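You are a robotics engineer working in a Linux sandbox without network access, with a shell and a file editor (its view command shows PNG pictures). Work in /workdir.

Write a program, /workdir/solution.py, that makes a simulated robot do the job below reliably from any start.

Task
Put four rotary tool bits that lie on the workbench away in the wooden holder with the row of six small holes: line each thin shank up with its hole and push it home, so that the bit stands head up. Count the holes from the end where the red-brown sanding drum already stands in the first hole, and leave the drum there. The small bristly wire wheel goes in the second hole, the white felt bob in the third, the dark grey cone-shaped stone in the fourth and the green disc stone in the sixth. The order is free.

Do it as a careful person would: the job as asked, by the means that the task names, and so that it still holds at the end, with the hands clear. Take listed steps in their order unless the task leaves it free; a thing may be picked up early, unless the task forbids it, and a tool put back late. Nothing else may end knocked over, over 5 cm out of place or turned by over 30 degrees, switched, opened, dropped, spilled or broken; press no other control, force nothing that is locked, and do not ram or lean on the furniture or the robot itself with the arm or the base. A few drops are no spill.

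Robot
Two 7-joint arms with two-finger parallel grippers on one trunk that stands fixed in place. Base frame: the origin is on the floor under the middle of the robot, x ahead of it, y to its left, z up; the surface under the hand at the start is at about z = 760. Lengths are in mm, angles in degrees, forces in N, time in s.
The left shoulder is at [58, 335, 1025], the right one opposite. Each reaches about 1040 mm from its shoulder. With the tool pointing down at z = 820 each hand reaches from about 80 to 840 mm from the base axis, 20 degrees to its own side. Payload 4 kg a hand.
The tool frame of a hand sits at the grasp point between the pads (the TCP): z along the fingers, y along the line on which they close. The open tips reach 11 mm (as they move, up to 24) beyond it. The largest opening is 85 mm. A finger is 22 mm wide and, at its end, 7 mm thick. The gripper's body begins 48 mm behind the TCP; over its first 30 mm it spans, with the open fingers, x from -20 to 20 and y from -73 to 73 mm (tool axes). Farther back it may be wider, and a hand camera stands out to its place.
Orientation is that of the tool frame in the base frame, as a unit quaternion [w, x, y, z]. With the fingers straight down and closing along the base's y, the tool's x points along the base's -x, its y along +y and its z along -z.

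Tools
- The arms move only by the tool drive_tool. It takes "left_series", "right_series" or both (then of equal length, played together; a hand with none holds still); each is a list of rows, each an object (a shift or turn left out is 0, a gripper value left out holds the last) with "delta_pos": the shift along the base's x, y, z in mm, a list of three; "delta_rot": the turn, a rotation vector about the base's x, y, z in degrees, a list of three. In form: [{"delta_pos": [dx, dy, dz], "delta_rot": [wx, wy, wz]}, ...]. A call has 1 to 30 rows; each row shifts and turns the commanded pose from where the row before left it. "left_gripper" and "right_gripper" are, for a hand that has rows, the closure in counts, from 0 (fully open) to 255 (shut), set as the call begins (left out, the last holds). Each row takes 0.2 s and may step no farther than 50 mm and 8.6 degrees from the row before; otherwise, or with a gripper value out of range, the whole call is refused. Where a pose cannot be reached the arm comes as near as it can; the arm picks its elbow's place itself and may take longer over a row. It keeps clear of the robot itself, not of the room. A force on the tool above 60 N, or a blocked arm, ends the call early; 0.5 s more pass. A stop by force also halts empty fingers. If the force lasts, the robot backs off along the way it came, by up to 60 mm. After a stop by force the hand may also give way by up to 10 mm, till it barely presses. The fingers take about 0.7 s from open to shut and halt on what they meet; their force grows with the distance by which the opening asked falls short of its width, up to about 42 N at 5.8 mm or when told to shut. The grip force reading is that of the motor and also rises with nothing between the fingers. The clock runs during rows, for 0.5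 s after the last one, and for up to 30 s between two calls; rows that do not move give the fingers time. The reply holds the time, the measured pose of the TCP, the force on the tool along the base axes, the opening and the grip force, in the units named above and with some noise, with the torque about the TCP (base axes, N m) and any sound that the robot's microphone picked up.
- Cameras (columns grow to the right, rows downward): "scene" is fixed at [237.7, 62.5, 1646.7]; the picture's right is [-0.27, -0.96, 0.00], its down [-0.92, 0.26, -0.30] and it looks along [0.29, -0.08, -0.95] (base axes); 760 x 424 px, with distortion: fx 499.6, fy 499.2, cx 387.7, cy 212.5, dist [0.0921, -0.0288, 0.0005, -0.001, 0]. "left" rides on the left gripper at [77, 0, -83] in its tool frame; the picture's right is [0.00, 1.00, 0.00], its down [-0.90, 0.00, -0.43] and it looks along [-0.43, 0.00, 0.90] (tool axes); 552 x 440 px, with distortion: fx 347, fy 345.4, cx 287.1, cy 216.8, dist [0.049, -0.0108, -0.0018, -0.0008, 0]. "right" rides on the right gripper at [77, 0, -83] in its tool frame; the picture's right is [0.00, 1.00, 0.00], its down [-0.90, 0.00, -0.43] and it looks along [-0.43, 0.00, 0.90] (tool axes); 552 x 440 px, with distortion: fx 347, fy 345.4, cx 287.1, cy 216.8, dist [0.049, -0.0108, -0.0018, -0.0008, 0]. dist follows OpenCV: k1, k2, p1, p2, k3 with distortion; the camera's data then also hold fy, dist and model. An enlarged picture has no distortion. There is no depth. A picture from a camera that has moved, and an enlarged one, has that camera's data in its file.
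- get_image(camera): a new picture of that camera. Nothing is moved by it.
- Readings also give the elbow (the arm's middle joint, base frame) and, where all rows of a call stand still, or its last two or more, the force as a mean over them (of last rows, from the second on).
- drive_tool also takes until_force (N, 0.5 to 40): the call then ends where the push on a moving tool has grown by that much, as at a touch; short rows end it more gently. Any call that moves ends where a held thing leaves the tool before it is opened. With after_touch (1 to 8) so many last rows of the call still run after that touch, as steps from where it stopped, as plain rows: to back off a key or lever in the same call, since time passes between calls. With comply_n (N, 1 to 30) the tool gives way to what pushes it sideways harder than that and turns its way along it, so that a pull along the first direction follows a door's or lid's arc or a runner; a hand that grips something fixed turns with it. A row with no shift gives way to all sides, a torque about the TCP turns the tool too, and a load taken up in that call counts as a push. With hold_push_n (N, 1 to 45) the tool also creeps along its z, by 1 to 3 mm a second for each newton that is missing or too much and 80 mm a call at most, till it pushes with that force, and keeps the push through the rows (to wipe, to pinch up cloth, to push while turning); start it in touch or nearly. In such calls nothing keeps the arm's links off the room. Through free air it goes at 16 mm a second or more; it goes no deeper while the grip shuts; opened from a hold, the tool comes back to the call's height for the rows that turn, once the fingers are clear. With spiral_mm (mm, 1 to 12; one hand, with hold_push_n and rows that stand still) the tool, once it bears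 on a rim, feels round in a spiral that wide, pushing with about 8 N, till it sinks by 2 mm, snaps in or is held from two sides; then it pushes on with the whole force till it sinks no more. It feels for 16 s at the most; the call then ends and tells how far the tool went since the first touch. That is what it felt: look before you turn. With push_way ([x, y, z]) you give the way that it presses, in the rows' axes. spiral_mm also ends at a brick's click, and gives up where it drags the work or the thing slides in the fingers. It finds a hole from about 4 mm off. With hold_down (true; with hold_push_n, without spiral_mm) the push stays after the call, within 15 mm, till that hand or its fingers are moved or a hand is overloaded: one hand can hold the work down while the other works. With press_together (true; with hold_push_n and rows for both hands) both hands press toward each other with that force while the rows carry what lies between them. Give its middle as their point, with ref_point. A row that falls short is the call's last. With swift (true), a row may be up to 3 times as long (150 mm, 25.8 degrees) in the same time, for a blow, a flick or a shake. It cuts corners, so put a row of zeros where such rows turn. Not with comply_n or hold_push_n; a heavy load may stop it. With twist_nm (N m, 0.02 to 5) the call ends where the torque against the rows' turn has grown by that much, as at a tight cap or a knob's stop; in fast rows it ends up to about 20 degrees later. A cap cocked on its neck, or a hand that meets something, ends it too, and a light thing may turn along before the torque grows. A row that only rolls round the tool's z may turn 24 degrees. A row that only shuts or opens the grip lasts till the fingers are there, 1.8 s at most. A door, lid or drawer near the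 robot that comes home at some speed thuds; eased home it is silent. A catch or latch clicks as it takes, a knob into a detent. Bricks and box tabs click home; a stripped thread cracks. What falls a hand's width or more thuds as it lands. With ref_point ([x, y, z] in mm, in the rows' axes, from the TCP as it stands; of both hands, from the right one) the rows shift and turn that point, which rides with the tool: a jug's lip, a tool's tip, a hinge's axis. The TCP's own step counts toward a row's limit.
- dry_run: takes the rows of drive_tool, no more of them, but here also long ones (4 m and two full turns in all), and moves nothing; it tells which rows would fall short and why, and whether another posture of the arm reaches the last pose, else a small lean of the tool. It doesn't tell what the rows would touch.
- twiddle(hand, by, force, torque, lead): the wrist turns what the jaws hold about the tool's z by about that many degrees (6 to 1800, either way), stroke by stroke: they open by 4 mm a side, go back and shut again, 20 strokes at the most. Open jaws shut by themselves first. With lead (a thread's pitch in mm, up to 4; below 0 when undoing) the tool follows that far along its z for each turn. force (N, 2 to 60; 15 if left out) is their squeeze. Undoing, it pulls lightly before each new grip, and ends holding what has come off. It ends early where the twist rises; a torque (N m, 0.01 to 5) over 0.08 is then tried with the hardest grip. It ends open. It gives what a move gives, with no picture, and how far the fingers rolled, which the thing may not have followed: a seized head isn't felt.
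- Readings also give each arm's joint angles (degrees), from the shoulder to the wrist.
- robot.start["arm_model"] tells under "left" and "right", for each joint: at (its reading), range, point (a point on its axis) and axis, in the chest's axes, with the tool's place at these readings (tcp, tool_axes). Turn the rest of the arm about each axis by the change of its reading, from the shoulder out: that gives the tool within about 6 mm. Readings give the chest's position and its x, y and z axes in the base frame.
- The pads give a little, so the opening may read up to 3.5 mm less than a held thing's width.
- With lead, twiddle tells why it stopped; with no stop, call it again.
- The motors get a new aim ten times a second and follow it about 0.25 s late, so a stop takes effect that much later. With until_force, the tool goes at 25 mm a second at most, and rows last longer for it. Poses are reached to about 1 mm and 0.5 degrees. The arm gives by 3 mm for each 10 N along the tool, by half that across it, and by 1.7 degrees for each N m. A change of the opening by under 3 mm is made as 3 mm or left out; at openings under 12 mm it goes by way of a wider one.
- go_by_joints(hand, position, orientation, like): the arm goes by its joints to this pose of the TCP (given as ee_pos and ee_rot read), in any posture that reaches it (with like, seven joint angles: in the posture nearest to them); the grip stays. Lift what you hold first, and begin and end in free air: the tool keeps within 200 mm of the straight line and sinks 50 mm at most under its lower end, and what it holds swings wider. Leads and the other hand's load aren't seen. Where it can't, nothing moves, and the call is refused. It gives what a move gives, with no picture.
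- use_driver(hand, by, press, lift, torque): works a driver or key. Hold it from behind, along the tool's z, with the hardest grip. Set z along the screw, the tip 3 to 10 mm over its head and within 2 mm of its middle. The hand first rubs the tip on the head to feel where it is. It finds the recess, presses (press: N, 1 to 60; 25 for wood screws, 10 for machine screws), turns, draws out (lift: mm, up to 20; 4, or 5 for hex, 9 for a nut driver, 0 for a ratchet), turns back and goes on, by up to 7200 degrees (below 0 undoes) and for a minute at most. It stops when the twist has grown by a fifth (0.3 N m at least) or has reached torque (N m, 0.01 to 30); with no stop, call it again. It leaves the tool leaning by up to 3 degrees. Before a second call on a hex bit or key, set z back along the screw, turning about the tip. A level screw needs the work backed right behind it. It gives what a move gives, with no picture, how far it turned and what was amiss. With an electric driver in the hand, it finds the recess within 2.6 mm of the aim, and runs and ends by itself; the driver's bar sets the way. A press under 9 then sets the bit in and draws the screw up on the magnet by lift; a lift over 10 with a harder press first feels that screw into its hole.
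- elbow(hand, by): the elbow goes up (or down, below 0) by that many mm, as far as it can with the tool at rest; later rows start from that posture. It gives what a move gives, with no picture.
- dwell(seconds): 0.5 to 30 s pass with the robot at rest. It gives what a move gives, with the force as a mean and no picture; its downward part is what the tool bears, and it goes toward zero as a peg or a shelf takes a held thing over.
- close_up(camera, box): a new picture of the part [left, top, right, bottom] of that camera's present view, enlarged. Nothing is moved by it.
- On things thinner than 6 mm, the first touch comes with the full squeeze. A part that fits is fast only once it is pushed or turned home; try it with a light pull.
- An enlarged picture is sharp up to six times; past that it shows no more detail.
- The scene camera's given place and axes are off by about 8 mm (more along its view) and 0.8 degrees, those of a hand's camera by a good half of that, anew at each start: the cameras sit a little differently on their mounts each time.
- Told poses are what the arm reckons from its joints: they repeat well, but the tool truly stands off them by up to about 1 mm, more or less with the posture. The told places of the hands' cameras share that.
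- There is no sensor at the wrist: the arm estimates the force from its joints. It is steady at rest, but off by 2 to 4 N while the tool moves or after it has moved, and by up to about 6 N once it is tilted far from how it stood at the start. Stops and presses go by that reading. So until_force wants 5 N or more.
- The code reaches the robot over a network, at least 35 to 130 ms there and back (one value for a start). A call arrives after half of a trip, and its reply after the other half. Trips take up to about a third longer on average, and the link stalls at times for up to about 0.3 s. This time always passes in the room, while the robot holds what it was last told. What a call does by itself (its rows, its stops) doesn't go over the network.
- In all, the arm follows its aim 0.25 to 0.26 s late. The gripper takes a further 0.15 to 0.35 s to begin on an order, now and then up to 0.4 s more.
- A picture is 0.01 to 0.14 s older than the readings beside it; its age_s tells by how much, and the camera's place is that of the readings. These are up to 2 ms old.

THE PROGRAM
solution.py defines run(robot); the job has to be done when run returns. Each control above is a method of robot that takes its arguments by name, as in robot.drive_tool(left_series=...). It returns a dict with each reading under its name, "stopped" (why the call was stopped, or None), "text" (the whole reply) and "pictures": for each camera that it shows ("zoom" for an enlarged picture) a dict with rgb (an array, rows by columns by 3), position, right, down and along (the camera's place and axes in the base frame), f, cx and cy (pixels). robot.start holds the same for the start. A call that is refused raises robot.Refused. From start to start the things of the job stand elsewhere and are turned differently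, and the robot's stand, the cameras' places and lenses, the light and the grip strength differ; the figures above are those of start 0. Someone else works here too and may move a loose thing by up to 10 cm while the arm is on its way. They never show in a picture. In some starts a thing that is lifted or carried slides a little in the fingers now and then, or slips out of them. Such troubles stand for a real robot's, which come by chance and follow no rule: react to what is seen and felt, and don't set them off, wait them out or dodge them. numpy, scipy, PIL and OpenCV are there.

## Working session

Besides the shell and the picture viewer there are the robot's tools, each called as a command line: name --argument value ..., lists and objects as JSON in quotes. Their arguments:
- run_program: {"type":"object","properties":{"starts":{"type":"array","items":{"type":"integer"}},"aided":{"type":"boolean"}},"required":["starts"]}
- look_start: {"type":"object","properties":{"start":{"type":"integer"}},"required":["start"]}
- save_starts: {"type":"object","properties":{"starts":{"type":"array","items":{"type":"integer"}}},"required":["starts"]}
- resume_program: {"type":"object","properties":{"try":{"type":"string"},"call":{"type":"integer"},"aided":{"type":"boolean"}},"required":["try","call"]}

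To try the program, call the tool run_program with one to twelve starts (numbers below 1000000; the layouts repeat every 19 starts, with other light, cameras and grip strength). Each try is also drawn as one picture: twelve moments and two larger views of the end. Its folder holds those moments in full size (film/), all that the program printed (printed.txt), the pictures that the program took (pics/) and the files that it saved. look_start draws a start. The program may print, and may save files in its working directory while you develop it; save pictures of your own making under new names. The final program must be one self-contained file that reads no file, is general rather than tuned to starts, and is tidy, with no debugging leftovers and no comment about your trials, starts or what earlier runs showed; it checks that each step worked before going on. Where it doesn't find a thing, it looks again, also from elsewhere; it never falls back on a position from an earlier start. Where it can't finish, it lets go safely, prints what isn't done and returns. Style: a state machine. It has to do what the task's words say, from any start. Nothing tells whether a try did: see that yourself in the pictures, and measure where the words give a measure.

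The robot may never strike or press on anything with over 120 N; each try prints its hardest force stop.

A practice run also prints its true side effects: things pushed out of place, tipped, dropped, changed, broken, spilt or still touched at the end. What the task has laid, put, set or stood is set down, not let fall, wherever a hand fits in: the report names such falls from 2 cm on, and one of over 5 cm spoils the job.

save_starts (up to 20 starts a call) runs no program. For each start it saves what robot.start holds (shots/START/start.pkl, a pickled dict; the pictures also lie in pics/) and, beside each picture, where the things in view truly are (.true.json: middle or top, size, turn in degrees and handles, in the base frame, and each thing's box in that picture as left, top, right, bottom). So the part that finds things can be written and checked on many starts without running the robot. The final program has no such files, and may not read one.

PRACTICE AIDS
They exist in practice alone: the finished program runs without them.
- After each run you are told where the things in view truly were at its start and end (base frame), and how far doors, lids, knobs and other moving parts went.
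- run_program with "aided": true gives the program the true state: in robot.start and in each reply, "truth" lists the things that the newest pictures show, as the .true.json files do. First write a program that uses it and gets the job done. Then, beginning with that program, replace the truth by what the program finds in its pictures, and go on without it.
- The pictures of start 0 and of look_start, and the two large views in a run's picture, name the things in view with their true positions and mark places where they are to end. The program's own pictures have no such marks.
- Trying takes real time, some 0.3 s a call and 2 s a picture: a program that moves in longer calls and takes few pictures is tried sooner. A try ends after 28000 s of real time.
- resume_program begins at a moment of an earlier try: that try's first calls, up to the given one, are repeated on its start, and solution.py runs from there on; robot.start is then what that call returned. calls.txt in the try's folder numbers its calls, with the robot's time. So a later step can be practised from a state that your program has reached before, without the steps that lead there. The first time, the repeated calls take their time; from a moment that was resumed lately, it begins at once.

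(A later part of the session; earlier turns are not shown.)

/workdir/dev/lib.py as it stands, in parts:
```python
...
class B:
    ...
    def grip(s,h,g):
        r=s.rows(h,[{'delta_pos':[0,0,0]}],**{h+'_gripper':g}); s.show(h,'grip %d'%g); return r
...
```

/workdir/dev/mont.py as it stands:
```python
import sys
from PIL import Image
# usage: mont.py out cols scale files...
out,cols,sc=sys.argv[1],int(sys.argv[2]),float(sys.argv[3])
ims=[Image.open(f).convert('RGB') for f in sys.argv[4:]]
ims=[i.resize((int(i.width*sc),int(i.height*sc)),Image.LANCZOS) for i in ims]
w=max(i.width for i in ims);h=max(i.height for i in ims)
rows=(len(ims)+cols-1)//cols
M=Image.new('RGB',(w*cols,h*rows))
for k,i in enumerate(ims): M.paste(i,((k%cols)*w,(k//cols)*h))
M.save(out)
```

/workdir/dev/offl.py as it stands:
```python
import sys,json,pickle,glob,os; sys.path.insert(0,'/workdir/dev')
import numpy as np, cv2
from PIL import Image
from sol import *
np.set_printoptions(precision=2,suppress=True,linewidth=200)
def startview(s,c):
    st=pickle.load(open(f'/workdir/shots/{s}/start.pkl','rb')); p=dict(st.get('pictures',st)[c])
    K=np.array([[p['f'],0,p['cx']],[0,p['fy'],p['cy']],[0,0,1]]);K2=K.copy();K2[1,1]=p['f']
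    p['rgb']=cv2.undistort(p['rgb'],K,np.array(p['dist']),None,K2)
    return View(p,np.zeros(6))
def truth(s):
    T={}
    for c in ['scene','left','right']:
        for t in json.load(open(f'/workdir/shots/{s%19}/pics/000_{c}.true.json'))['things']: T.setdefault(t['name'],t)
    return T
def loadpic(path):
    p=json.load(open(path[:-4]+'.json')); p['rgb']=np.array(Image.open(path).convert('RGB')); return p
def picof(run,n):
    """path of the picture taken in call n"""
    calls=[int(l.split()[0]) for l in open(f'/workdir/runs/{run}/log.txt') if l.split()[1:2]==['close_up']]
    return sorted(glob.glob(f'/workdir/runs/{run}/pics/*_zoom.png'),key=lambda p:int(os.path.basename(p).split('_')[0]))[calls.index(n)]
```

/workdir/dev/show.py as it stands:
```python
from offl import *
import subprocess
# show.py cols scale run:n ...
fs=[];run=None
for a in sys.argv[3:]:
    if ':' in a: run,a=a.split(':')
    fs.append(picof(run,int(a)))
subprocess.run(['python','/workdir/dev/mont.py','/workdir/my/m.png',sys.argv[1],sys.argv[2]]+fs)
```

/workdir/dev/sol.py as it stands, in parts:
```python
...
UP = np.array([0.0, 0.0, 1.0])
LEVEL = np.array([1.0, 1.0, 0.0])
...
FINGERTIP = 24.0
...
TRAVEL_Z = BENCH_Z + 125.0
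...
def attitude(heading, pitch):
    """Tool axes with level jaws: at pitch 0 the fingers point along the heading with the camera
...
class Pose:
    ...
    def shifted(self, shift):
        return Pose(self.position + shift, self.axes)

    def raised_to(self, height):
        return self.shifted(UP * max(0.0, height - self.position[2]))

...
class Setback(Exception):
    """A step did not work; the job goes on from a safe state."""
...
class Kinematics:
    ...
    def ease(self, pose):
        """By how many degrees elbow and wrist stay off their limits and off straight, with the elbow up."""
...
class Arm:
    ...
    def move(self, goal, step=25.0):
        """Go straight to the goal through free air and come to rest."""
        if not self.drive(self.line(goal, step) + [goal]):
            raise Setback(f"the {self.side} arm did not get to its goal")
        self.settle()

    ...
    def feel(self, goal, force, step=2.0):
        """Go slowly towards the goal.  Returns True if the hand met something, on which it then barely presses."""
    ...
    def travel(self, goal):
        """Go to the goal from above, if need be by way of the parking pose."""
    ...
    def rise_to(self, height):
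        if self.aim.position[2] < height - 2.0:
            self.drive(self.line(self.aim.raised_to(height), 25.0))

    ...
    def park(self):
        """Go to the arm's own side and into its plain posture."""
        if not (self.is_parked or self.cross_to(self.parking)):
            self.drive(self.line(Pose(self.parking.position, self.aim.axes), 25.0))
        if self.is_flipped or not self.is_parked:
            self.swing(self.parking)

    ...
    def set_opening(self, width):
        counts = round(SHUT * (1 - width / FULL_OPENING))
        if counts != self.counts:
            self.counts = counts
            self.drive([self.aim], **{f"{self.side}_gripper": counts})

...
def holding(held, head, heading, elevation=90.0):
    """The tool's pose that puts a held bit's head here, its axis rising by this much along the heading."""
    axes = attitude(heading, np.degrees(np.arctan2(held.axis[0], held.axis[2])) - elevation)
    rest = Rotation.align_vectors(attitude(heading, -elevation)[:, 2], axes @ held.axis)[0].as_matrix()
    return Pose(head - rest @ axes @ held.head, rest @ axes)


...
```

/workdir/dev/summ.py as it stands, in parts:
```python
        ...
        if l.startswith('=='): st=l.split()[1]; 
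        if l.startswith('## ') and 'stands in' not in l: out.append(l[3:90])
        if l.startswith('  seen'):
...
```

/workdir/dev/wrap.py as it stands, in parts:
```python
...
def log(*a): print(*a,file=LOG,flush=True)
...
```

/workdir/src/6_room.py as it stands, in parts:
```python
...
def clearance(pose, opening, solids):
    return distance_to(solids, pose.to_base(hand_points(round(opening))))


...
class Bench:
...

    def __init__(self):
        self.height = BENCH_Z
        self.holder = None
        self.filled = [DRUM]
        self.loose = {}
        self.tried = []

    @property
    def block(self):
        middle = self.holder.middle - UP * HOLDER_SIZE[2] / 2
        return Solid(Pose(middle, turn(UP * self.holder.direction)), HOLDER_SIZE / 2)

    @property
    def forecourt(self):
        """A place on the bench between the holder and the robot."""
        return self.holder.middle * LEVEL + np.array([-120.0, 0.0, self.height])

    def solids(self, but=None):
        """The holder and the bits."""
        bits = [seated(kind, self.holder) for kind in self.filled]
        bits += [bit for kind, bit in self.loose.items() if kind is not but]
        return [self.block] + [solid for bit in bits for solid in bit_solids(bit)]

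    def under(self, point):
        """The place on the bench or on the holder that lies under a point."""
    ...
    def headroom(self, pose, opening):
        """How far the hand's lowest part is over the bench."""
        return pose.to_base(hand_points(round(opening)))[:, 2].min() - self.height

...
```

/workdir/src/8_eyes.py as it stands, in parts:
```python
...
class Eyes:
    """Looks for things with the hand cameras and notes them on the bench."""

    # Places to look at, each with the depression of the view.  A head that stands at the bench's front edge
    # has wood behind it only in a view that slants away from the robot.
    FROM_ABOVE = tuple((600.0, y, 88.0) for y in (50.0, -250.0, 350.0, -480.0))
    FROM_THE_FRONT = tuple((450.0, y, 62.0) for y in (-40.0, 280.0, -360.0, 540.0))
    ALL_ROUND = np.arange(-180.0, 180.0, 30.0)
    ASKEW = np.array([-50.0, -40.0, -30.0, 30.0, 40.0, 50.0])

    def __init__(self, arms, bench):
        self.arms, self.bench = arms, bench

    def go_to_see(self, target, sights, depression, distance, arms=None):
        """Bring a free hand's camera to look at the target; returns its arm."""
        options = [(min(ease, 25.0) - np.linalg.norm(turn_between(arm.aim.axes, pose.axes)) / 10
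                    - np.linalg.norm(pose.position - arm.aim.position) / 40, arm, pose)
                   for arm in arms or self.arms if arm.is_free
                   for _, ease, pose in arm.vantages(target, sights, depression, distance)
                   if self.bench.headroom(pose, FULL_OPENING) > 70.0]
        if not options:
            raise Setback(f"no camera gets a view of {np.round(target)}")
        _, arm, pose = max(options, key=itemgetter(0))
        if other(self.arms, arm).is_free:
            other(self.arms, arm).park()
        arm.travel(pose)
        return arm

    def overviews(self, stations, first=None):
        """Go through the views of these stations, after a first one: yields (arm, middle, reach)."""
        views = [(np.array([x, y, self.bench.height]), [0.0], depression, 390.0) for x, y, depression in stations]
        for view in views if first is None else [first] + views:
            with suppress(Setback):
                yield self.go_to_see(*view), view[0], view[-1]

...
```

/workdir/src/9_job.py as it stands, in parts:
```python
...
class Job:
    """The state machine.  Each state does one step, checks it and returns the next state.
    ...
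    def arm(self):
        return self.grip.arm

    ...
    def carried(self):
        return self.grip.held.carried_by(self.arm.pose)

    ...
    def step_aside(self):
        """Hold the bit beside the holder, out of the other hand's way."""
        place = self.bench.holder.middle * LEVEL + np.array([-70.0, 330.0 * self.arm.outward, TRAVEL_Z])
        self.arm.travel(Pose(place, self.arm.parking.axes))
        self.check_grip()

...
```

run_program --starts '[11,12,14,15,16,17]'

```text
start 11: the program ran to its end; ended at 447 s after 295 calls; force stops 0; side effects: none; picture: runs/020_start11/film.png
truly, at the start (base frame, mm): wire brush wheel middle [446.0, 24.0, 779.0], turned -40.0 degrees; bit holder second hole top [590.0, 148.0, 765.0], turned -90.0 degrees; felt polishing bob middle [470.0, 120.0, 766.0], turned 0.0 degrees; bit holder third hole top [590.0, 116.0, 765.0], turned -90.0 degrees; cone grinding stone middle [505.0, 0.0, 765.0], turned -90.0 degrees; bit holder fourth hole top [590.0, 84.0, 765.0], turned -90.0 degrees; disc grinding stone middle [548.0, -120.0, 766.0], turned -90.0 degrees; bit holder sixth hole top [590.0, 20.0, 765.0], turned -90.0 degrees; sanding drum middle [590.0, 180.0, 786.0], turned -90.0 degrees; wood scrap middle [655.0, -220.0, 769.0], turned -70.0 degrees; bit holder middle [590.0, 100.0, 771.0], turned -90.0 degrees; pine offcut middle [660.0, -360.0, 769.0], turned -87.0 degrees; engraving burr middle [479.0, -400.0, 762.0], turned -90.0 degrees; depth guide thumb screw middle [789.0, -102.0, 819.0], turned to 0.0 degrees (shut 0.0, open 180.0); drill bit middle [521.0, -410.0, 761.0], turned -90.0 degrees; shaft lock button middle [782.0, -74.0, 806.0], slid to -0.0 (shut 0.0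, open 3.0)
truly, at the end (base frame, mm): wire brush wheel middle [589.0, 149.0, 785.0], turned -130.0 degrees; bit holder second hole top [588.0, 148.0, 765.0], turned -89.0 degrees; felt polishing bob middle [589.0, 115.0, 785.0], turned 171.0 degrees; bit holder third hole top [589.0, 116.0, 765.0], turned -89.0 degrees; cone grinding stone middle [588.0, 85.0, 791.0], turned -9.0 degrees; bit holder fourth hole top [589.0, 84.0, 765.0], turned -89.0 degrees; disc grinding stone middle [590.0, 20.0, 784.0], turned -9.0 degrees; bit holder sixth hole top [590.0, 20.0, 765.0], turned -89.0 degrees; drill bit middle [521.0, -410.0, 761.0], turned -90.0 degrees; pencil middle [430.0, -500.0, 764.0], turned -90.0 degrees; engraving burr middle [479.0, -400.0, 762.0], turned -90.0 degrees; g clamp screw bar middle [643.0, -534.0, 771.0], turned to 0.0 degrees (shut 0.0, open -200.0); g clamp pad middle [643.0, -609.0, 771.0], slid to 0.0 (shut -39.0, open 39.0); pine offcut middle [660.0, -360.0, 769.0], turned -87.0 degrees; g clamp middle [672.0, -608.0, 771.0], turned -90.0 degrees; rotary tool cord middle [726.0, 447.0, 767.0]
truly, parts that move: depth guide thumb screw turns from 0 (shut) to 180 (open) degrees: 0 at the start, 0 to 0 on the way, 0 at the end; shaft lock button slides from 0 (shut) to 3 (open) mm: -0 at the start, -0 to -0 on the way, -0 at the end; g clamp screw bar turns from 0 (shut) to -200 (open) degrees: 0 at the start, 0 to 0 on the way, 0 at the end; g clamp pad slides from -39 (shut) to 39 (open) mm: 0 at the start, 0 to 0 on the way, 0 at the end; rotary tool speed dial turns from 0 (shut) to 180 (open) degrees: 120 at the start, 120 to 120 on the way, 120 at the end; rotary tool power switch slides from 0 (shut) to 13 (open) mm: 0 at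 the start, 0 to 0 on the way, 0 at the end; depth guide bell slides from 0 (shut) to 12 (open) mm: -0 at the start, -0 to -0 on the way, -0 at the end
the wire wheel stands in hole 2
the felt bob stands in hole 3
the cone stone stands in hole 4
the disc stone stands in hole 6

start 12: the program ran to its end; ended at 492 s after 400 calls; force stops 0; side effects: none; picture: runs/020_start12/film.png
truly, at the start (base frame, mm): wire brush wheel middle [500.0, 235.0, 779.0], turned 113.0 degrees; bit holder second hole top [640.0, 48.0, 765.0], turned -90.0 degrees; felt polishing bob middle [520.0, 20.0, 766.0], turned 0.0 degrees; bit holder third hole top [640.0, 16.0, 765.0], turned -90.0 degrees; cone grinding stone middle [555.0, -100.0, 765.0], turned -90.0 degrees; bit holder fourth hole top [640.0, -16.0, 765.0], turned -90.0 degrees; disc grinding stone middle [598.0, -220.0, 766.0], turned -90.0 degrees; bit holder sixth hole top [640.0, -80.0, 765.0], turned -90.0 degrees; sanding drum middle [640.0, 80.0, 786.0], turned -90.0 degrees; bit holder middle [640.0, 0.0, 771.0], turned -90.0 degrees; wood scrap middle [705.0, -320.0, 769.0], turned -70.0 degrees; rotary tool power switch middle [812.0, -94.0, 815.0], slid to 0.0 (shut 0.0, open 13.0); rotary tool speed dial middle [804.0, -61.0, 816.0], turned to 120.0 degrees (shut 0.0, open 180.0); depth guide thumb screw middle [839.0, -202.0, 819.0], turned to 0.0 degrees (shut 0.0, open 180.0); shaft lock button middle [832.0, -174.0, 806.0], slid to -0.0 (shut 0.0, open 3.0); rotary tool middle [813.0, -97.0, 786.0], turned -166.0 degrees
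truly, at the end (base frame, mm): wire brush wheel middle [640.0, 49.0, 784.0], turned -7.0 degrees; bit holder second hole top [640.0, 48.0, 765.0], turned -90.0 degrees; felt polishing bob middle [640.0, 16.0, 785.0], turned 168.0 degrees; bit holder third hole top [640.0, 16.0, 765.0], turned -90.0 degrees; cone grinding stone middle [641.0, -17.0, 790.0], turned 9.0 degrees; bit holder fourth hole top [640.0, -16.0, 765.0], turned -90.0 degrees; disc grinding stone middle [640.0, -81.0, 784.0], turned 3.0 degrees; bit holder sixth hole top [640.0, -80.0, 765.0], turned -90.0 degrees; engraving burr middle [529.0, -500.0, 762.0], turned -90.0 degrees; drill bit middle [571.0, -510.0, 761.0], turned -90.0 degrees; pencil middle [480.0, -600.0, 764.0], turned -90.0 degrees; pine offcut middle [710.0, -460.0, 769.0], turned -87.0 degrees; wood scrap middle [705.0, -320.0, 769.0], turned -70.0 degrees; rotary tool cord middle [776.0, 347.0, 767.0]
truly, parts that move: rotary tool power switch slides from 0 (shut) to 13 (open) mm: 0 at the start, 0 to 0 on the way, 0 at the end; rotary tool speed dial turns from 0 (shut) to 180 (open) degrees: 120 at the start, 120 to 120 on the way, 120 at the end; depth guide thumb screw turns from 0 (shut) to 180 (open) degrees: 0 at the start, 0 to 0 on the way, 0 at the end; shaft lock button slides from 0 (shut) to 3 (open) mm: -0 at the start, -0 to -0 on the way, -0 at the end; depth guide bell slides from 0 (shut) to 12 (open) mm: -0 at the start, -0 to -0 on the way, -0 at the end
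the wire wheel stands in hole 2
the felt bob stands in hole 3
the cone stone stands in hole 4
the disc stone stands in hole 6

start 14: the program ran to its end; ended at 569 s after 393 calls; force stops 0; side effects: none; picture: runs/020_start14/film.png
truly, at the start (base frame, mm): wire brush wheel middle [411.0, 267.0, 779.0], turned 84.0 degrees; bit holder second hole top [640.0, 98.0, 765.0], turned -90.0 degrees; felt polishing bob middle [520.0, 70.0, 766.0], turned 0.0 degrees; bit holder third hole top [640.0, 66.0, 765.0], turned -90.0 degrees; cone grinding stone middle [555.0, -50.0, 765.0], turned -90.0 degrees; bit holder fourth hole top [640.0, 34.0, 765.0], turned -90.0 degrees; disc grinding stone middle [598.0, -170.0, 766.0], turned -90.0 degrees; bit holder sixth hole top [640.0, -30.0, 765.0], turned -90.0 degrees; sanding drum middle [640.0, 130.0, 786.0], turned -90.0 degrees; wood scrap middle [705.0, -270.0, 769.0], turned -70.0 degrees; bit holder middle [640.0, 50.0, 771.0], turned -90.0 degrees; engraving burr middle [529.0, -450.0, 762.0], turned -90.0 degrees; drill bit middle [571.0, -460.0, 761.0], turned -90.0 degrees; depth guide thumb screw middle [839.0, -152.0, 819.0], turned to 0.0 degrees (shut 0.0, open 180.0); rotary tool power switch middle [812.0, -44.0, 815.0], slid to 0.0 (shut 0.0, open 13.0); shaft lock button middle [832.0, -124.0, 806.0], slid to -0.0 (shut 0.0, open 3.0)
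truly, at the end (base frame, mm): wire brush wheel middle [641.0, 99.0, 784.0], turned -36.0 degrees; bit holder second hole top [640.0, 98.0, 765.0], turned -90.0 degrees; felt polishing bob middle [640.0, 65.0, 785.0], turned -174.0 degrees; bit holder third hole top [640.0, 66.0, 765.0], turned -90.0 degrees; cone grinding stone middle [640.0, 34.0, 790.0], turned 13.0 degrees; bit holder fourth hole top [640.0, 34.0, 765.0], turned -90.0 degrees; disc grinding stone middle [641.0, -30.0, 784.0], turned 11.0 degrees; bit holder sixth hole top [640.0, -30.0, 765.0], turned -90.0 degrees; engraving burr middle [529.0, -450.0, 762.0], turned -90.0 degrees; drill bit middle [571.0, -460.0, 761.0], turned -90.0 degrees; pencil middle [480.0, -550.0, 764.0], turned -90.0 degrees; g clamp screw bar middle [693.0, -584.0, 771.0], turned to 0.0 degrees (shut 0.0, open -200.0); pine offcut middle [710.0, -410.0, 769.0], turned -87.0 degrees; g clamp pad middle [693.0, -659.0, 771.0], slid to 0.0 (shut -39.0, open 39.0); rotary tool cord middle [776.0, 397.0, 767.0]; wood scrap middle [705.0, -270.0, 769.0], turned -70.0 degrees
truly, parts that move: depth guide thumb screw turns from 0 (shut) to 180 (open) degrees: 0 at the start, 0 to 0 on the way, 0 at the end; rotary tool power switch slides from 0 (shut) to 13 (open) mm: 0 at the start, 0 to 0 on the way, 0 at the end; shaft lock button slides from 0 (shut) to 3 (open) mm: -0 at the start, -0 to -0 on the way, -0 at the end; g clamp screw bar turns from 0 (shut) to -200 (open) degrees: 0 at the start, 0 to 0 on the way, 0 at the end; g clamp pad slides from -39 (shut) to 39 (open) mm: 0 at the start, 0 to 0 on the way, 0 at the end; rotary tool speed dial turns from 0 (shut) to 180 (open) degrees: 120 at the start, 120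 to 120 on the way, 120 at the end; depth guide bell slides from 0 (shut) to 12 (open) mm: -0 at the start, -0 to -0 on the way, -0 at the end
the wire wheel stands in hole 2
the felt bob stands in hole 3
the cone stone stands in hole 4
the disc stone stands in hole 6

start 15: the program ran to its end; ended at 575 s after 424 calls; force stops 0; side effects: none; picture: runs/020_start15/film.png
truly, at the start (base frame, mm): wire brush wheel middle [615.0, 184.0, 779.0], turned -125.0 degrees; bit holder second hole top [640.0, 48.0, 765.0], turned -90.0 degrees; felt polishing bob middle [520.0, 20.0, 766.0], turned 0.0 degrees; bit holder third hole top [640.0, 16.0, 765.0], turned -90.0 degrees; cone grinding stone middle [555.0, -100.0, 765.0], turned -90.0 degrees; bit holder fourth hole top [640.0, -16.0, 765.0], turned -90.0 degrees; disc grinding stone middle [598.0, -220.0, 766.0], turned -90.0 degrees; bit holder sixth hole top [640.0, -80.0, 765.0], turned -90.0 degrees; sanding drum middle [640.0, 80.0, 786.0], turned -90.0 degrees; bit holder middle [640.0, 0.0, 771.0], turned -90.0 degrees; wood scrap middle [705.0, -320.0, 769.0], turned -70.0 degrees
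truly, at the end (base frame, mm): wire brush wheel middle [640.0, 48.0, 784.0], turned 115.0 degrees; bit holder second hole top [640.0, 48.0, 765.0], turned -90.0 degrees; felt polishing bob middle [640.0, 16.0, 785.0], turned 171.0 degrees; bit holder third hole top [640.0, 16.0, 765.0], turned -90.0 degrees; cone grinding stone middle [641.0, -16.0, 790.0], turned -12.0 degrees; bit holder fourth hole top [640.0, -16.0, 765.0], turned -90.0 degrees; disc grinding stone middle [639.0, -80.0, 784.0], turned -10.0 degrees; bit holder sixth hole top [640.0, -80.0, 765.0], turned -90.0 degrees; engraving burr middle [529.0, -500.0, 762.0], turned -90.0 degrees; drill bit middle [571.0, -510.0, 761.0], turned -90.0 degrees; pencil middle [480.0, -600.0, 764.0], turned -90.0 degrees; pine offcut middle [710.0, -460.0, 769.0], turned -87.0 degrees; wood scrap middle [705.0, -320.0, 769.0], turned -70.0 degrees; rotary tool cord middle [776.0, 348.0, 767.0]
truly, parts that move: rotary tool speed dial turns from 0 (shut) to 180 (open) degrees: 120 at the start, 120 to 120 on the way, 120 at the end; rotary tool power switch slides from 0 (shut) to 13 (open) mm: 0 at the start, 0 to 0 on the way, 0 at the end; shaft lock button slides from 0 (shut) to 3 (open) mm: -0 at the start, -0 to -0 on the way, -0 at the end; depth guide thumb screw turns from 0 (shut) to 180 (open) degrees: 0 at the start, 0 to 0 on the way, 0 at the end; depth guide bell slides from 0 (shut) to 12 (open) mm: -0 at the start, -0 to -0 on the way, -0 at the end
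the wire wheel stands in hole 2
the felt bob stands in hole 3
the cone stone stands in hole 4
the disc stone stands in hole 6

start 16: the program ran to its end; ended at 408 s after 290 calls; force stops 0; side effects: none; picture: runs/020_start16/film.png
truly, at the start (base frame, mm): wire brush wheel middle [526.0, 188.0, 779.0], turned -65.0 degrees; bit holder second hole top [540.0, 98.0, 765.0], turned -90.0 degrees; felt polishing bob middle [420.0, 70.0, 766.0], turned 0.0 degrees; bit holder third hole top [540.0, 66.0, 765.0], turned -90.0 degrees; cone grinding stone middle [455.0, -50.0, 765.0], turned -90.0 degrees; bit holder fourth hole top [540.0, 34.0, 765.0], turned -90.0 degrees; disc grinding stone middle [498.0, -170.0, 766.0], turned -90.0 degrees; bit holder sixth hole top [540.0, -30.0, 765.0], turned -90.0 degrees; sanding drum middle [540.0, 130.0, 786.0], turned -90.0 degrees; wood scrap middle [605.0, -270.0, 769.0], turned -70.0 degrees; depth guide thumb screw middle [739.0, -152.0, 819.0], turned to 0.0 degrees (shut 0.0, open 180.0); shaft lock button middle [732.0, -124.0, 806.0], slid to -0.0 (shut 0.0, open 3.0); rotary tool power switch middle [712.0, -44.0, 815.0], slid to 0.0 (shut 0.0, open 13.0); bit holder middle [540.0, 50.0, 771.0], turned -90.0 degrees; depth guide middle [739.0, -150.0, 789.0], turned -166.0 degrees; depth guide bell middle [743.0, -169.0, 793.0], slid to -0.0 (shut 0.0, open 12.0)
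truly, at the end (base frame, mm): wire brush wheel middle [540.0, 98.0, 784.0], turned 173.0 degrees; bit holder second hole top [540.0, 98.0, 765.0], turned -90.0 degrees; felt polishing bob middle [541.0, 65.0, 785.0], turned -172.0 degrees; bit holder third hole top [540.0, 66.0, 765.0], turned -90.0 degrees; cone grinding stone middle [540.0, 34.0, 790.0], turned 8.0 degrees; bit holder fourth hole top [540.0, 34.0, 765.0], turned -90.0 degrees; disc grinding stone middle [540.0, -30.0, 784.0], turned 3.0 degrees; bit holder sixth hole top [540.0, -30.0, 765.0], turned -90.0 degrees; drill bit middle [471.0, -460.0, 761.0], turned -90.0 degrees; engraving burr middle [429.0, -450.0, 762.0], turned -90.0 degrees; pine offcut middle [610.0, -410.0, 769.0], turned -87.0 degrees; g clamp screw bar middle [593.0, -584.0, 771.0], turned to 0.0 degrees (shut 0.0, open -200.0); pencil middle [380.0, -550.0, 764.0], turned -90.0 degrees; rotary tool cord middle [676.0, 397.0, 767.0]; g clamp pad middle [593.0, -659.0, 771.0], slid to 0.0 (shut -39.0, open 39.0); g clamp middle [622.0, -658.0, 771.0], turned -90.0 degrees
truly, parts that move: depth guide thumb screw turns from 0 (shut) to 180 (open) degrees: 0 at the start, 0 to 0 on the way, 0 at the end; shaft lock button slides from 0 (shut) to 3 (open) mm: -0 at the start, -0 to -0 on the way, -0 at the end; rotary tool power switch slides from 0 (shut) to 13 (open) mm: 0 at the start, 0 to 0 on the way, 0 at the end; depth guide bell slides from 0 (shut) to 12 (open) mm: -0 at the start, -0 to -0 on the way, -0 at the end; rotary tool speed dial turns from 0 (shut) to 180 (open) degrees: 120 at the start, 120 to 120 on the way, 120 at the end; g clamp screw bar turns from 0 (shut) to -200 (open) degrees: 0 at the start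, 0 to 0 on the way, 0 at the end; g clamp pad slides from -39 (shut) to 39 (open) mm: 0 at the start, 0 to 0 on the way, 0 at the end
the wire wheel stands in hole 2
the felt bob stands in hole 3
the cone stone stands in hole 4
the disc stone stands in hole 6

start 17: the program ran to its end; ended at 417 s after 280 calls; force stops 0; side effects: none; picture: runs/020_start17/film.png
truly, at the start (base frame, mm): wire brush wheel middle [423.0, 196.0, 779.0], turned 158.0 degrees; bit holder second hole top [540.0, 148.0, 765.0], turned -90.0 degrees; felt polishing bob middle [420.0, 120.0, 766.0], turned 0.0 degrees; bit holder third hole top [540.0, 116.0, 765.0], turned -90.0 degrees; cone grinding stone middle [455.0, 0.0, 765.0], turned -90.0 degrees; bit holder fourth hole top [540.0, 84.0, 765.0], turned -90.0 degrees; disc grinding stone middle [498.0, -120.0, 766.0], turned -90.0 degrees; bit holder sixth hole top [540.0, 20.0, 765.0], turned -90.0 degrees; sanding drum middle [540.0, 180.0, 786.0], turned -90.0 degrees; wood scrap middle [605.0, -220.0, 769.0], turned -70.0 degrees; depth guide thumb screw middle [739.0, -102.0, 819.0], turned to 0.0 degrees (shut 0.0, open 180.0); shaft lock button middle [732.0, -74.0, 806.0], slid to -0.0 (shut 0.0, open 3.0); bit holder middle [540.0, 100.0, 771.0], turned -90.0 degrees; depth guide bell middle [743.0, -119.0, 793.0], slid to -0.0 (shut 0.0, open 12.0); depth guide middle [739.0, -100.0, 789.0], turned -166.0 degrees; rotary tool power switch middle [712.0, 6.0, 815.0], slid to 0.0 (shut 0.0, open 13.0)
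truly, at the end (base frame, mm): wire brush wheel middle [541.0, 148.0, 784.0], turned 38.0 degrees; bit holder second hole top [540.0, 148.0, 765.0], turned -90.0 degrees; felt polishing bob middle [540.0, 116.0, 785.0], turned 173.0 degrees; bit holder third hole top [540.0, 116.0, 765.0], turned -90.0 degrees; cone grinding stone middle [540.0, 83.0, 790.0], turned -1.0 degrees; bit holder fourth hole top [540.0, 84.0, 765.0], turned -90.0 degrees; disc grinding stone middle [540.0, 20.0, 784.0], turned 0.0 degrees; bit holder sixth hole top [540.0, 20.0, 765.0], turned -90.0 degrees; g clamp screw bar middle [593.0, -534.0, 771.0], turned to 0.0 degrees (shut 0.0, open -200.0); drill bit middle [471.0, -410.0, 761.0], turned -90.0 degrees; engraving burr middle [429.0, -400.0, 762.0], turned -90.0 degrees; pencil middle [380.0, -500.0, 764.0], turned -90.0 degrees; g clamp pad middle [593.0, -609.0, 771.0], slid to 0.0 (shut -39.0, open 39.0); pine offcut middle [610.0, -360.0, 769.0], turned -87.0 degrees; rotary tool cord middle [676.0, 447.0, 767.0]; g clamp middle [622.0, -608.0, 771.0], turned -90.0 degrees
truly, parts that move: depth guide thumb screw turns from 0 (shut) to 180 (open) degrees: 0 at the start, 0 to 0 on the way, 0 at the end; shaft lock button slides from 0 (shut) to 3 (open) mm: -0 at the start, -0 to -0 on the way, -0 at the end; depth guide bell slides from 0 (shut) to 12 (open) mm: -0 at the start, -0 to -0 on the way, -0 at the end; rotary tool power switch slides from 0 (shut) to 13 (open) mm: 0 at the start, 0 to 0 on the way, 0 at the end; rotary tool speed dial turns from 0 (shut) to 180 (open) degrees: 120 at the start, 120 to 120 on the way, 120 at the end; g clamp screw bar turns from 0 (shut) to -200 (open) degrees: 0 at the start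, 0 to 0 on the way, 0 at the end; g clamp pad slides from -39 (shut) to 39 (open) mm: 0 at the start, 0 to 0 on the way, 0 at the end
the wire wheel stands in hole 2
the felt bob stands in hole 3
the cone stone stands in hole 4
the disc stone stands in hole 6
```

```bash
cd /workdir; python dev/summ.py 020; for s in 12 15; do echo; grep -n "^==" runs/020_start$s/log.txt | awk -F: '{printf "%s:%s | ",$1,substr($2,4,14)}'; done
```

```text
020_start11 pics 63 swings 2 finds 4 inspects 1
020_start12 pics 129 swings 1 finds 4 inspects 1
020_start14 pics 112 swings 4 finds 4 inspects 1
020_start15 pics 144 swings 3 finds 4 inspects 1
     rim x3 felt bob tip [ 0.15  0.86 11.18]
020_start16 pics 65 swings 0 finds 4 inspects 1
020_start17 pics 64 swings 0 finds 4 inspects 1

1:prepare   | 93:find wire whee | 101:take wire whee | 111:carry wire whe | 122:line_up wire w | 128:push_home wire | 131:let_go wire wh | 138:verify wire wh | 149:find felt bob  | 157:take felt bob  | 174:carry felt bob | 183:line_up felt b | 189:push_home felt | 193:let_go felt bo | 200:verify felt bo | 212:find cone ston | 222:take cone ston | 235:carry cone sto | 244:line_up cone s | 255:push_home cone | 258:let_go cone st | 265:verify cone st | 274:find disc ston | 335:take disc ston | 348:carry disc sto | 356:line_up disc s | 367:push_home disc | 371:let_go disc st | 378:verify disc st | 387:inspect disc s | 396:finish disc st | 
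1:prepare   | 98:find wire whee | 106:take wire whee | 116:carry wire whe | 127:line_up wire w | 133:push_home wire | 136:let_go wire wh | 143:verify wire wh | 154:find felt bob  | 162:take felt bob  | 179:carry felt bob | 188:line_up felt b | 199:push_home felt | 209:line_up felt b | 215:push_home felt | 218:let_go felt bo | 225:verify felt bo | 234:find cone ston | 244:take cone ston | 259:carry cone sto | 268:line_up cone s | 274:push_home cone | 277:let_go cone st | 285:verify cone st | 294:find disc ston | 361:take disc ston | 374:carry disc sto | 382:line_up disc s | 393:push_home disc | 396:let_go disc st | 403:verify disc st | 412:inspect disc s | 420:finish disc st | 
```

View /workdir/runs/020_start15/film.png

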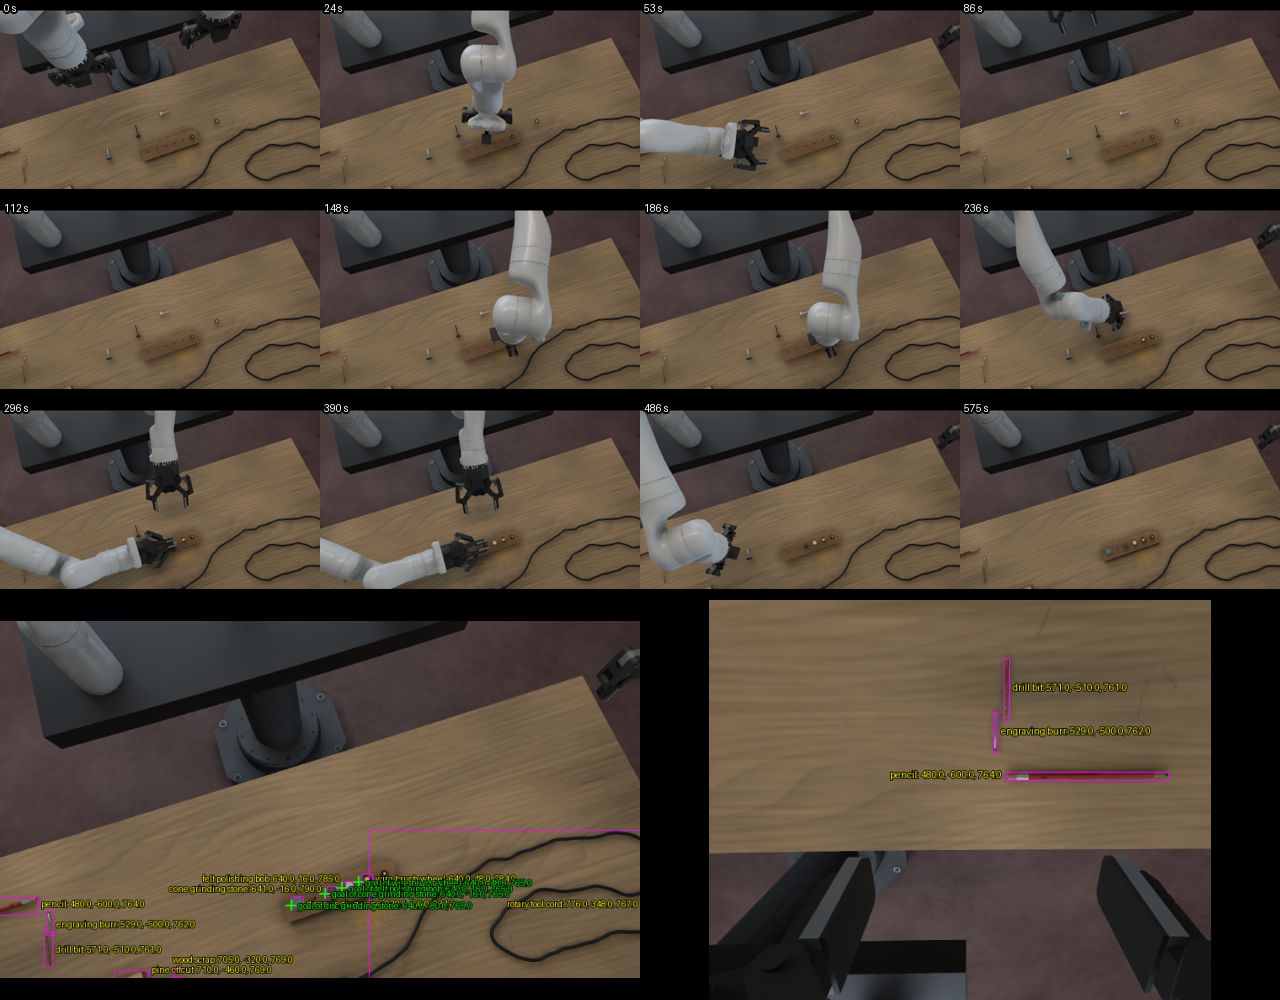

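```bash
cd /workdir; sed -n '44,97p' runs/020_start15/log.txt | grep -v "close_up.*box': \[[1-9]" | cut -c1-130; echo; sed -n '179,218p' runs/020_start15/log.txt | cut -c1-200; python dev/show.py 3 0.75 020_start15:$(sed -n '44,97p' runs/020_start15/log.txt | grep "\[0, 0, 552, 440\]" | head -1 | cut -d' ' -f1) $(sed -n '44,97p' runs/020_start15/log.txt | grep "\[0, 0, 552, 440\]" | tail -n +2 | cut -d' ' -f1)
```

```text
  cal 50 (Holder(first_hole=array([639.42,  79.21, 782.07]), direction=np.float64(-89.89431580852819)), {'left': array([-1.92,  3.
57 t79.3 drive r 14 {} [ 509.2 -480.1 1009.5] [ 0. 85.] gap 85.3 F [ 1.   0.3 -0.4] J [-51  29 -49  86  22  70   0]  
59 t85.9 drive l 16 {} [266.  -42.3 993.4] [ 0. 51.] gap 85.3 F [ 1.4 -0.7  0.8] J [  63   20  -32  109   54   69 -122]  
60 close_up {'camera': 'left', 'box': [0, 0, 552, 440]}
  fit felt bob 1 [509.68   1.94 779.58] az -90 el -4 ['0.90 0.63']
  fit cone stone 1 [561.19 -98.66 779.48] az 15 el 60 ['0.84 0.66']
67 close_up {'camera': 'left', 'box': [0, 135, 141, 247]}
68 close_up {'camera': 'left', 'box': [0, 183, 146, 299]}
70 t92.9 drive l 16 {} [ 510.7  480.  1009.9] [-0. 85.] gap 85.3 F [0.4 0.3 2.1] J [ -5  21  20  88 -10  68  28]  
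72 t98.0 drive r 21 {} [257.6 272.5 990. ] [ 0. 51.] gap 85.3 F [ 0.5 -1.1  1.4] J [  73   51  -39   60   67   91 -110]  
73 close_up {'camera': 'right', 'box': [0, 0, 552, 440]}
78 close_up {'camera': 'right', 'box': [0, 0, 123, 98]}
80 t104.2 drive r 21 {} [ 509.4 -479.8 1009.4] [-0. 85.] gap 85.3 F [ 1.2 -0.1  0. ] J [-52  30 -52  86  24  71  -2]  
81 dry left hand would fall short: row 21, 22 (row 21: the arm would meet the other arm; short by 10.0 mm and 1.0 degrees; no clea
82 dry left hand would fall short: row 17, 18, 19, 20, 21, 22, 23, 24, 25, 26 (row 17: joint 6, 7 at its end (1 is at the shoulder
84 dry left hand would fall short: row 21, 22 (row 21: the arm would meet the other arm; short by 10.0 mm and 1.0 degrees; no clea
85 dry left hand would fall short: row 17, 18, 19, 20, 21, 22, 23, 24, 25, 26 (row 17: joint 6, 7 at its end (1 is at the shoulder
88 t112.1 drive l 25 {} [ 359.6  542.6 1043.7] [180. 108.] gap 85.3 F [0.2 0.1 0.5] J [-110   42 -109  108   41   71  173]  
89 close_up {'camera': 'left', 'box': [0, 0, 552, 440]}
97 close_up {'camera': 'left', 'box': [0, 0, 167, 133]}
111 close_up {'camera': 'left', 'box': [0, 209, 97, 287]}
  fit wire wheel 1 [635.07 162.3  781.  ] az 180 el 89 ['0.76 0.03']

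== carry felt bob 
188 t241.5 drive r 3 {} [518.9  -2.5 884.5] [-90. 115.] gap 11.6 F [ 0.4 -0.2 -1.1] J [ 35  38  19  92 -46  53 -81]  
190 t248.4 drive r 30 {} [636.2  -4.9 885.4] [90. 33.] gap 11.6 F [-0.1  0.5 -1.7] J [-17  67 -50  76 -18  42  97]  
191 t249.5 drive r 2 {} [639.6  -5.3 884.9] [90. 25.] gap 11.6 F [-0.6  0.3 -1.2] J [-21  73 -55  75 -19  42 103]  
193 t254.7 drive l 22 {} [587.  228.6 964.4] [120. 145.] gap 85.3 F [-1.8  0.4  0.6] J [-39  36 -33 109 -61  39 -57]  
194 t256.8 drive l 7 {} [586.6 108.  904.5] [120. 146.] gap 85.3 F [-3.   1.   0.5] J [-30  48 -46 114 -94  16 -26]  
195 close_up {'camera': 'left', 'box': [233, 57, 345, 147]}
196 t259.8 drive r 11 {'until_force': 6.0} [640.6  -4.7 832.8] [90. 25.] gap 11.6 F [ 0.4  1.4 -2.2] J [-20  78 -54  74 -20  41 108]  
197 t260.9 drive r 2 {} [640.5  -4.8 832.9] [90. 25.] gap 11.6 F [ 0.5  1.5 -2.2] J [-20  78 -54  74 -20  41 108]  
== line_up felt bob 
198 close_up {'camera': 'left', 'box': [227, 85, 350, 184]}
200 t265.3 drive l 8 {} [533.7  35.2 904.3] [170. 146.] gap 85.3 F [0.9 0.4 0.2] J [  89   47   59  129 -175   24  -52]  
201 close_up {'camera': 'left', 'box': [227, 86, 350, 184]}
  seen dhead [ 0.16 -1.56  0.  ] dtip [ 0.11 -1.53  0.  ] tip [ 1.22 -0.77  9.93] tilt 0.2 plain [0.57, 0.62]
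202 t266.8 drive r 2 {} [638.9  -4.4 833.9] [90. 25.] gap 11.6 F [ 0.3  2.2 -2. ] J [-20  78 -54  75 -20  41 108]  
203 close_up {'camera': 'left', 'box': [226, 86, 349, 184]}
205 t269.6 drive l 8 {} [586.9 109.3 904.3] [120. 146.] gap 85.3 F [-2.1 -0.6 -0.2] J [  32   46   48  117 -105   76  -40]  
206 close_up {'camera': 'left', 'box': [227, 87, 349, 185]}
  seen dhead [ 0.85 -0.06 -0.01] dtip [ 0.5   0.14 -0.01] tip [ 0.22 -0.13 11.03] tilt 0.5 plain [0.67, 0.58]
207 t271.1 drive r 2 {} [638.9  -2.1 834. ] [90. 25.] gap 11.6 F [ 0.6  1.5 -1.5] J [-20  78 -54  74 -19  41 108]  
== push_home felt bob tip [ 0.15  0.86 11.18]
208 t273.8 drive r 22 {'until_force': 6.0} [638.6  -2.3 825. ] [90. 25.] gap 11.6 F [-0.3  2.  -0.6] J [-20  79 -54  74 -19  41 109] stopped in row 10 (right hand): the force on the tool changed by as
209 t275.4 drive r 5 {} [638.5  -2.7 825.1] [91. 25.] gap 11.6 F [0.1 3.3 1.2] J [-20  79 -54  74 -19  41 108]  
210 t276.9 drive r 15 {'until_force': 6.0} [638.5  -3.  825.1] [91. 25.] gap 11.6 F [-0.2  2.2  0.1] J [-20  79 -54  74 -19  41 108] stopped in row 4 (right hand): the force on the tool changed by as 
211 t278.5 drive r 5 {} [638.5  -2.9 825.2] [90. 25.] gap 11.6 F [-1.3  2.3  1. ] J [-20  79 -54  74 -19  41 108]  
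212 t280.2 drive r 16 {'until_force': 6.0} [638.9  -3.1 825.2] [90. 25.] gap 11.6 F [-0.2  2.6 -0.2] J [-20  79 -54  74 -19  40 108] stopped in row 5 (right hand): the force on the tool changed by as 
213 t281.9 drive r 5 {} [638.5  -3.5 824.8] [90. 25.] gap 11.6 F [-0.1  2.4  1.6] J [-20  79 -54  74 -19  40 108]  
214 t283.5 drive r 16 {'until_force': 6.0} [638.5  -3.9 824.7] [90. 25.] gap 11.6 F [-0.1  2.4  0.5] J [-20  79 -54  74 -19  40 108] stopped in row 5 (right hand): the force on the tool changed by as 
215 t285.1 drive r 5 {} [638.8  -3.4 824.9] [90. 25.] gap 11.6 F [-0.9  1.4  1.6] J [-20  79 -54  74 -19  41 108]  
216 t286.6 drive r 4 {} [639.3  -3.1 835. ] [90. 25.] gap 11.6 F [-0.8  2.2 -1.6] J [-20  78 -54  74 -19  41 107]  
== line_up felt bob 
217 close_up {'camera': 'left', 'box': [226, 87, 349, 184]}
219 t289.5 drive l 8 {} [533.8  35.8 904.6] [170. 146.] gap 85.3 F [0.7 0.2 0. ] J [  90   49   62  129 -169   24  -59]  
220 close_up {'camera': 'left', 'box': [225, 86, 348, 184]}
  seen dhead [-0.5   1.13  0.  ] dtip [-0.85  1.09  0.01] tip [-0.41  0.77 12.11] tilt 0.9 plain [0.61, 0.62]
221 t290.9 drive r 2 {} [638.3  -4.1 833.5] [90. 26.] gap 11.6 F [-0.5  2.1 -1.8] J [-20  78 -54  75 -19  40 108]  
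== push_home felt bob tip [-0.73 -0.11 10.77]
222 t295.7 drive r 22 {'until_force': 6.0} [639.6  -4.3 808. ] [90. 25.] gap 11.6 F [ 0.1  1.1 -0.1] J [-20  81 -54  74 -18  40 110] stopped in row 21 (right hand): the force on the tool changed by as
223 t298.6 drive r 19 {'until_force': 12.0} [639.7  -4.3 807.9] [90. 25.] gap 11.6 F [-0.6  0.7  0.6] J [-20  81 -54  74 -18  40 110] stopped in row 11 (right hand): the force on the tool changed by a
== let_go felt bob tip [  0.81   0.07 -14.64]
```

View /workdir/my/m.png

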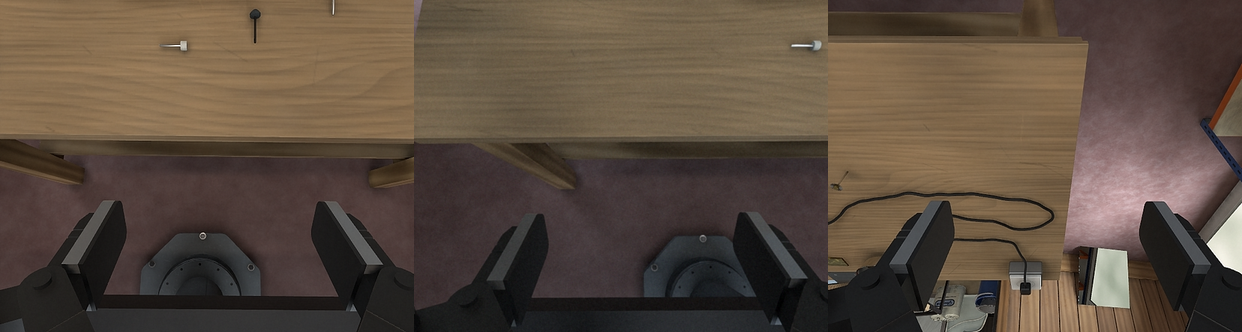

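```bash
cd /workdir; cat > dev/ed.py <<'EOF'
def sub(p,pairs):
    p='/workdir/'+p; s=open(p).read()
    for a,b in pairs:
        assert s.count(a)==1,(p,a,s.count(a))
        s=s.replace(a,b)
    open(p,'w').write(s)
EOF
cd dev; python - <<'EOF'
from ed import sub
sub('src/8_eyes.py',[
('''    # Places to look at, each with the depression of the view.  A head that stands at the bench's front edge
    # has wood behind it only in a view that slants away from the robot.
    FROM_ABOVE = tuple((600.0, y, 88.0) for y in (50.0, -250.0, 350.0, -480.0))
    FROM_THE_FRONT = tuple((450.0, y, 62.0) for y in (-40.0, 280.0, -360.0, 540.0))
''','''    # Places to look at, from the middle of the work, each with the depression of the view.  A head that
    # stands at the bench's front edge has wood behind it only in a view that slants away from the robot.
    FROM_ABOVE = tuple((20.0, y, 88.0) for y in (0.0, -280.0, 280.0, -500.0, 500.0))
    FROM_THE_FRONT = tuple((-90.0, y, 62.0) for y in (-90.0, 220.0, -400.0, 480.0))
'''),
('''                    - np.linalg.norm(pose.position - arm.aim.position) / 40, arm, pose)
''','''                    + (arm.outward * target[1] - np.linalg.norm(pose.position - arm.aim.position) / 2) / 20, arm, pose)
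'''),
('''        views = [(np.array([x, y, self.bench.height]), [0.0], depression, 390.0) for x, y, depression in stations]
''','''        views = [(self.bench.middle + [x, y, 0.0], [0.0], depression, 390.0) for x, y, depression in stations]
''')])
sub('src/6_room.py',[('''    @property
    def forecourt(self):
        """A place on the bench between the holder and the robot."""
        return self.holder.middle * LEVEL + np.array([-120.0, 0.0, self.height])
''','''    @property
    def middle(self):
        """Of the work: under the holder or, until that is found, at arm's length ahead of the robot."""
        return (self.holder.middle * LEVEL if self.holder else np.array([580.0, 0.0, 0.0])) + UP * self.height

    @property
    def forecourt(self):
        """A place on the bench between the holder and the robot."""
        return self.middle + [-120.0, 0.0, 0.0]
''')])
sub('src/9_job.py',[('''        place = self.bench.holder.middle * LEVEL + np.array([-70.0, 330.0 * self.arm.outward, TRAVEL_Z])
        self.arm.travel(Pose(place, self.arm.parking.axes))
''','''        place = self.bench.middle + [-70.0, 330.0 * self.arm.outward, 0.0]
        self.arm.travel(Pose(place, self.arm.parking.axes).raised_to(TRAVEL_Z))
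''')])
EOF
cat >> wrap.py <<'EOF'

# ---- practice-only trouble maker, by dev/cfg.py
import cfg, traceback
_init=Job.__init__
def init(self,robot):
    _init(self,robot)
    self.rng=np.random.default_rng(int(abs(robot.start['left_ee_pos'][0]*10+robot.start['right_ee_pos'][1]*1000))+cfg.SEED); self.spoilt=Counter()
Job.__init__=init
_carry=Job.carry
def carry(self):
    rng=self.rng
    if self.spoilt[self.kind]<1:
        self.spoilt[self.kind]+=1
        what=rng.choice(cfg.TROUBLES); log('!! trouble',what)
        if what in('near','far','top'):
            off={'near':[rng.choice([-1,-1,1])*rng.uniform(30,55),rng.uniform(-100,100)],'top':[rng.uniform(-12,12),rng.uniform(-90,90)],'far':[rng.uniform(-150,60),rng.uniform(-220,280)]}[what]
            spot=self.bench.middle+[*off,rng.uniform(*cfg.HEIGHT)]
            for _ in range(200):
                pose=holding(self.grip.held,spot,rng.uniform(-180,180),rng.uniform(-30,90))
                if self.arm.kinematics.ease(pose)>8 and self.bench.headroom(pose,40)>15 and clearance(pose,40,self.bench.solids(self.kind))>8: break
            else: return _carry(self)
            self.arm.travel(pose); log('!! drop at',self.carried.head,self.carried.axis); self.arm.set_opening(40.); raise Setback('practice drop')
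        if what=='relay': return self.set_down
        if what=='holder':
            w=self.watcher; self.step_aside(); side=rng.choice([-1,1]); y=rng.uniform(-45,45)
            p=Pose(self.bench.middle+[-45*side,y,FINGERTIP+4],attitude(0,75)); d=rng.uniform(30,60)
            if min(w.kinematics.ease(p),w.kinematics.ease(p.shifted([side*d,0,0])))>5:
                w.set_opening(1.); w.travel(p.shifted(UP*80)); w.feel(p,6,4); w.feel(p.shifted([side*d,0,0]),10,4); w.move(w.aim.shifted([-side*10,0,0])); w.rise_to(TRAVEL_Z); w.set_opening(85.); w.park()
    return _carry(self)
carry.__name__='carry'
if cfg.TROUBLES: Job.carry=carry
EOF
cat > cfg.py <<'EOF'
SEED=0
TROUBLES=['near','far','top','relay']
HEIGHT=(70,110)
EOF
bash build.sh; sed -i "s/if l.startswith('## ') and/if l.startswith('!!') or l.startswith('== nudge') or l.startswith('== set_down'): out.append(l[:80])\n        if l.startswith('## ') and/" summ.py
```

```text
(no output)
```

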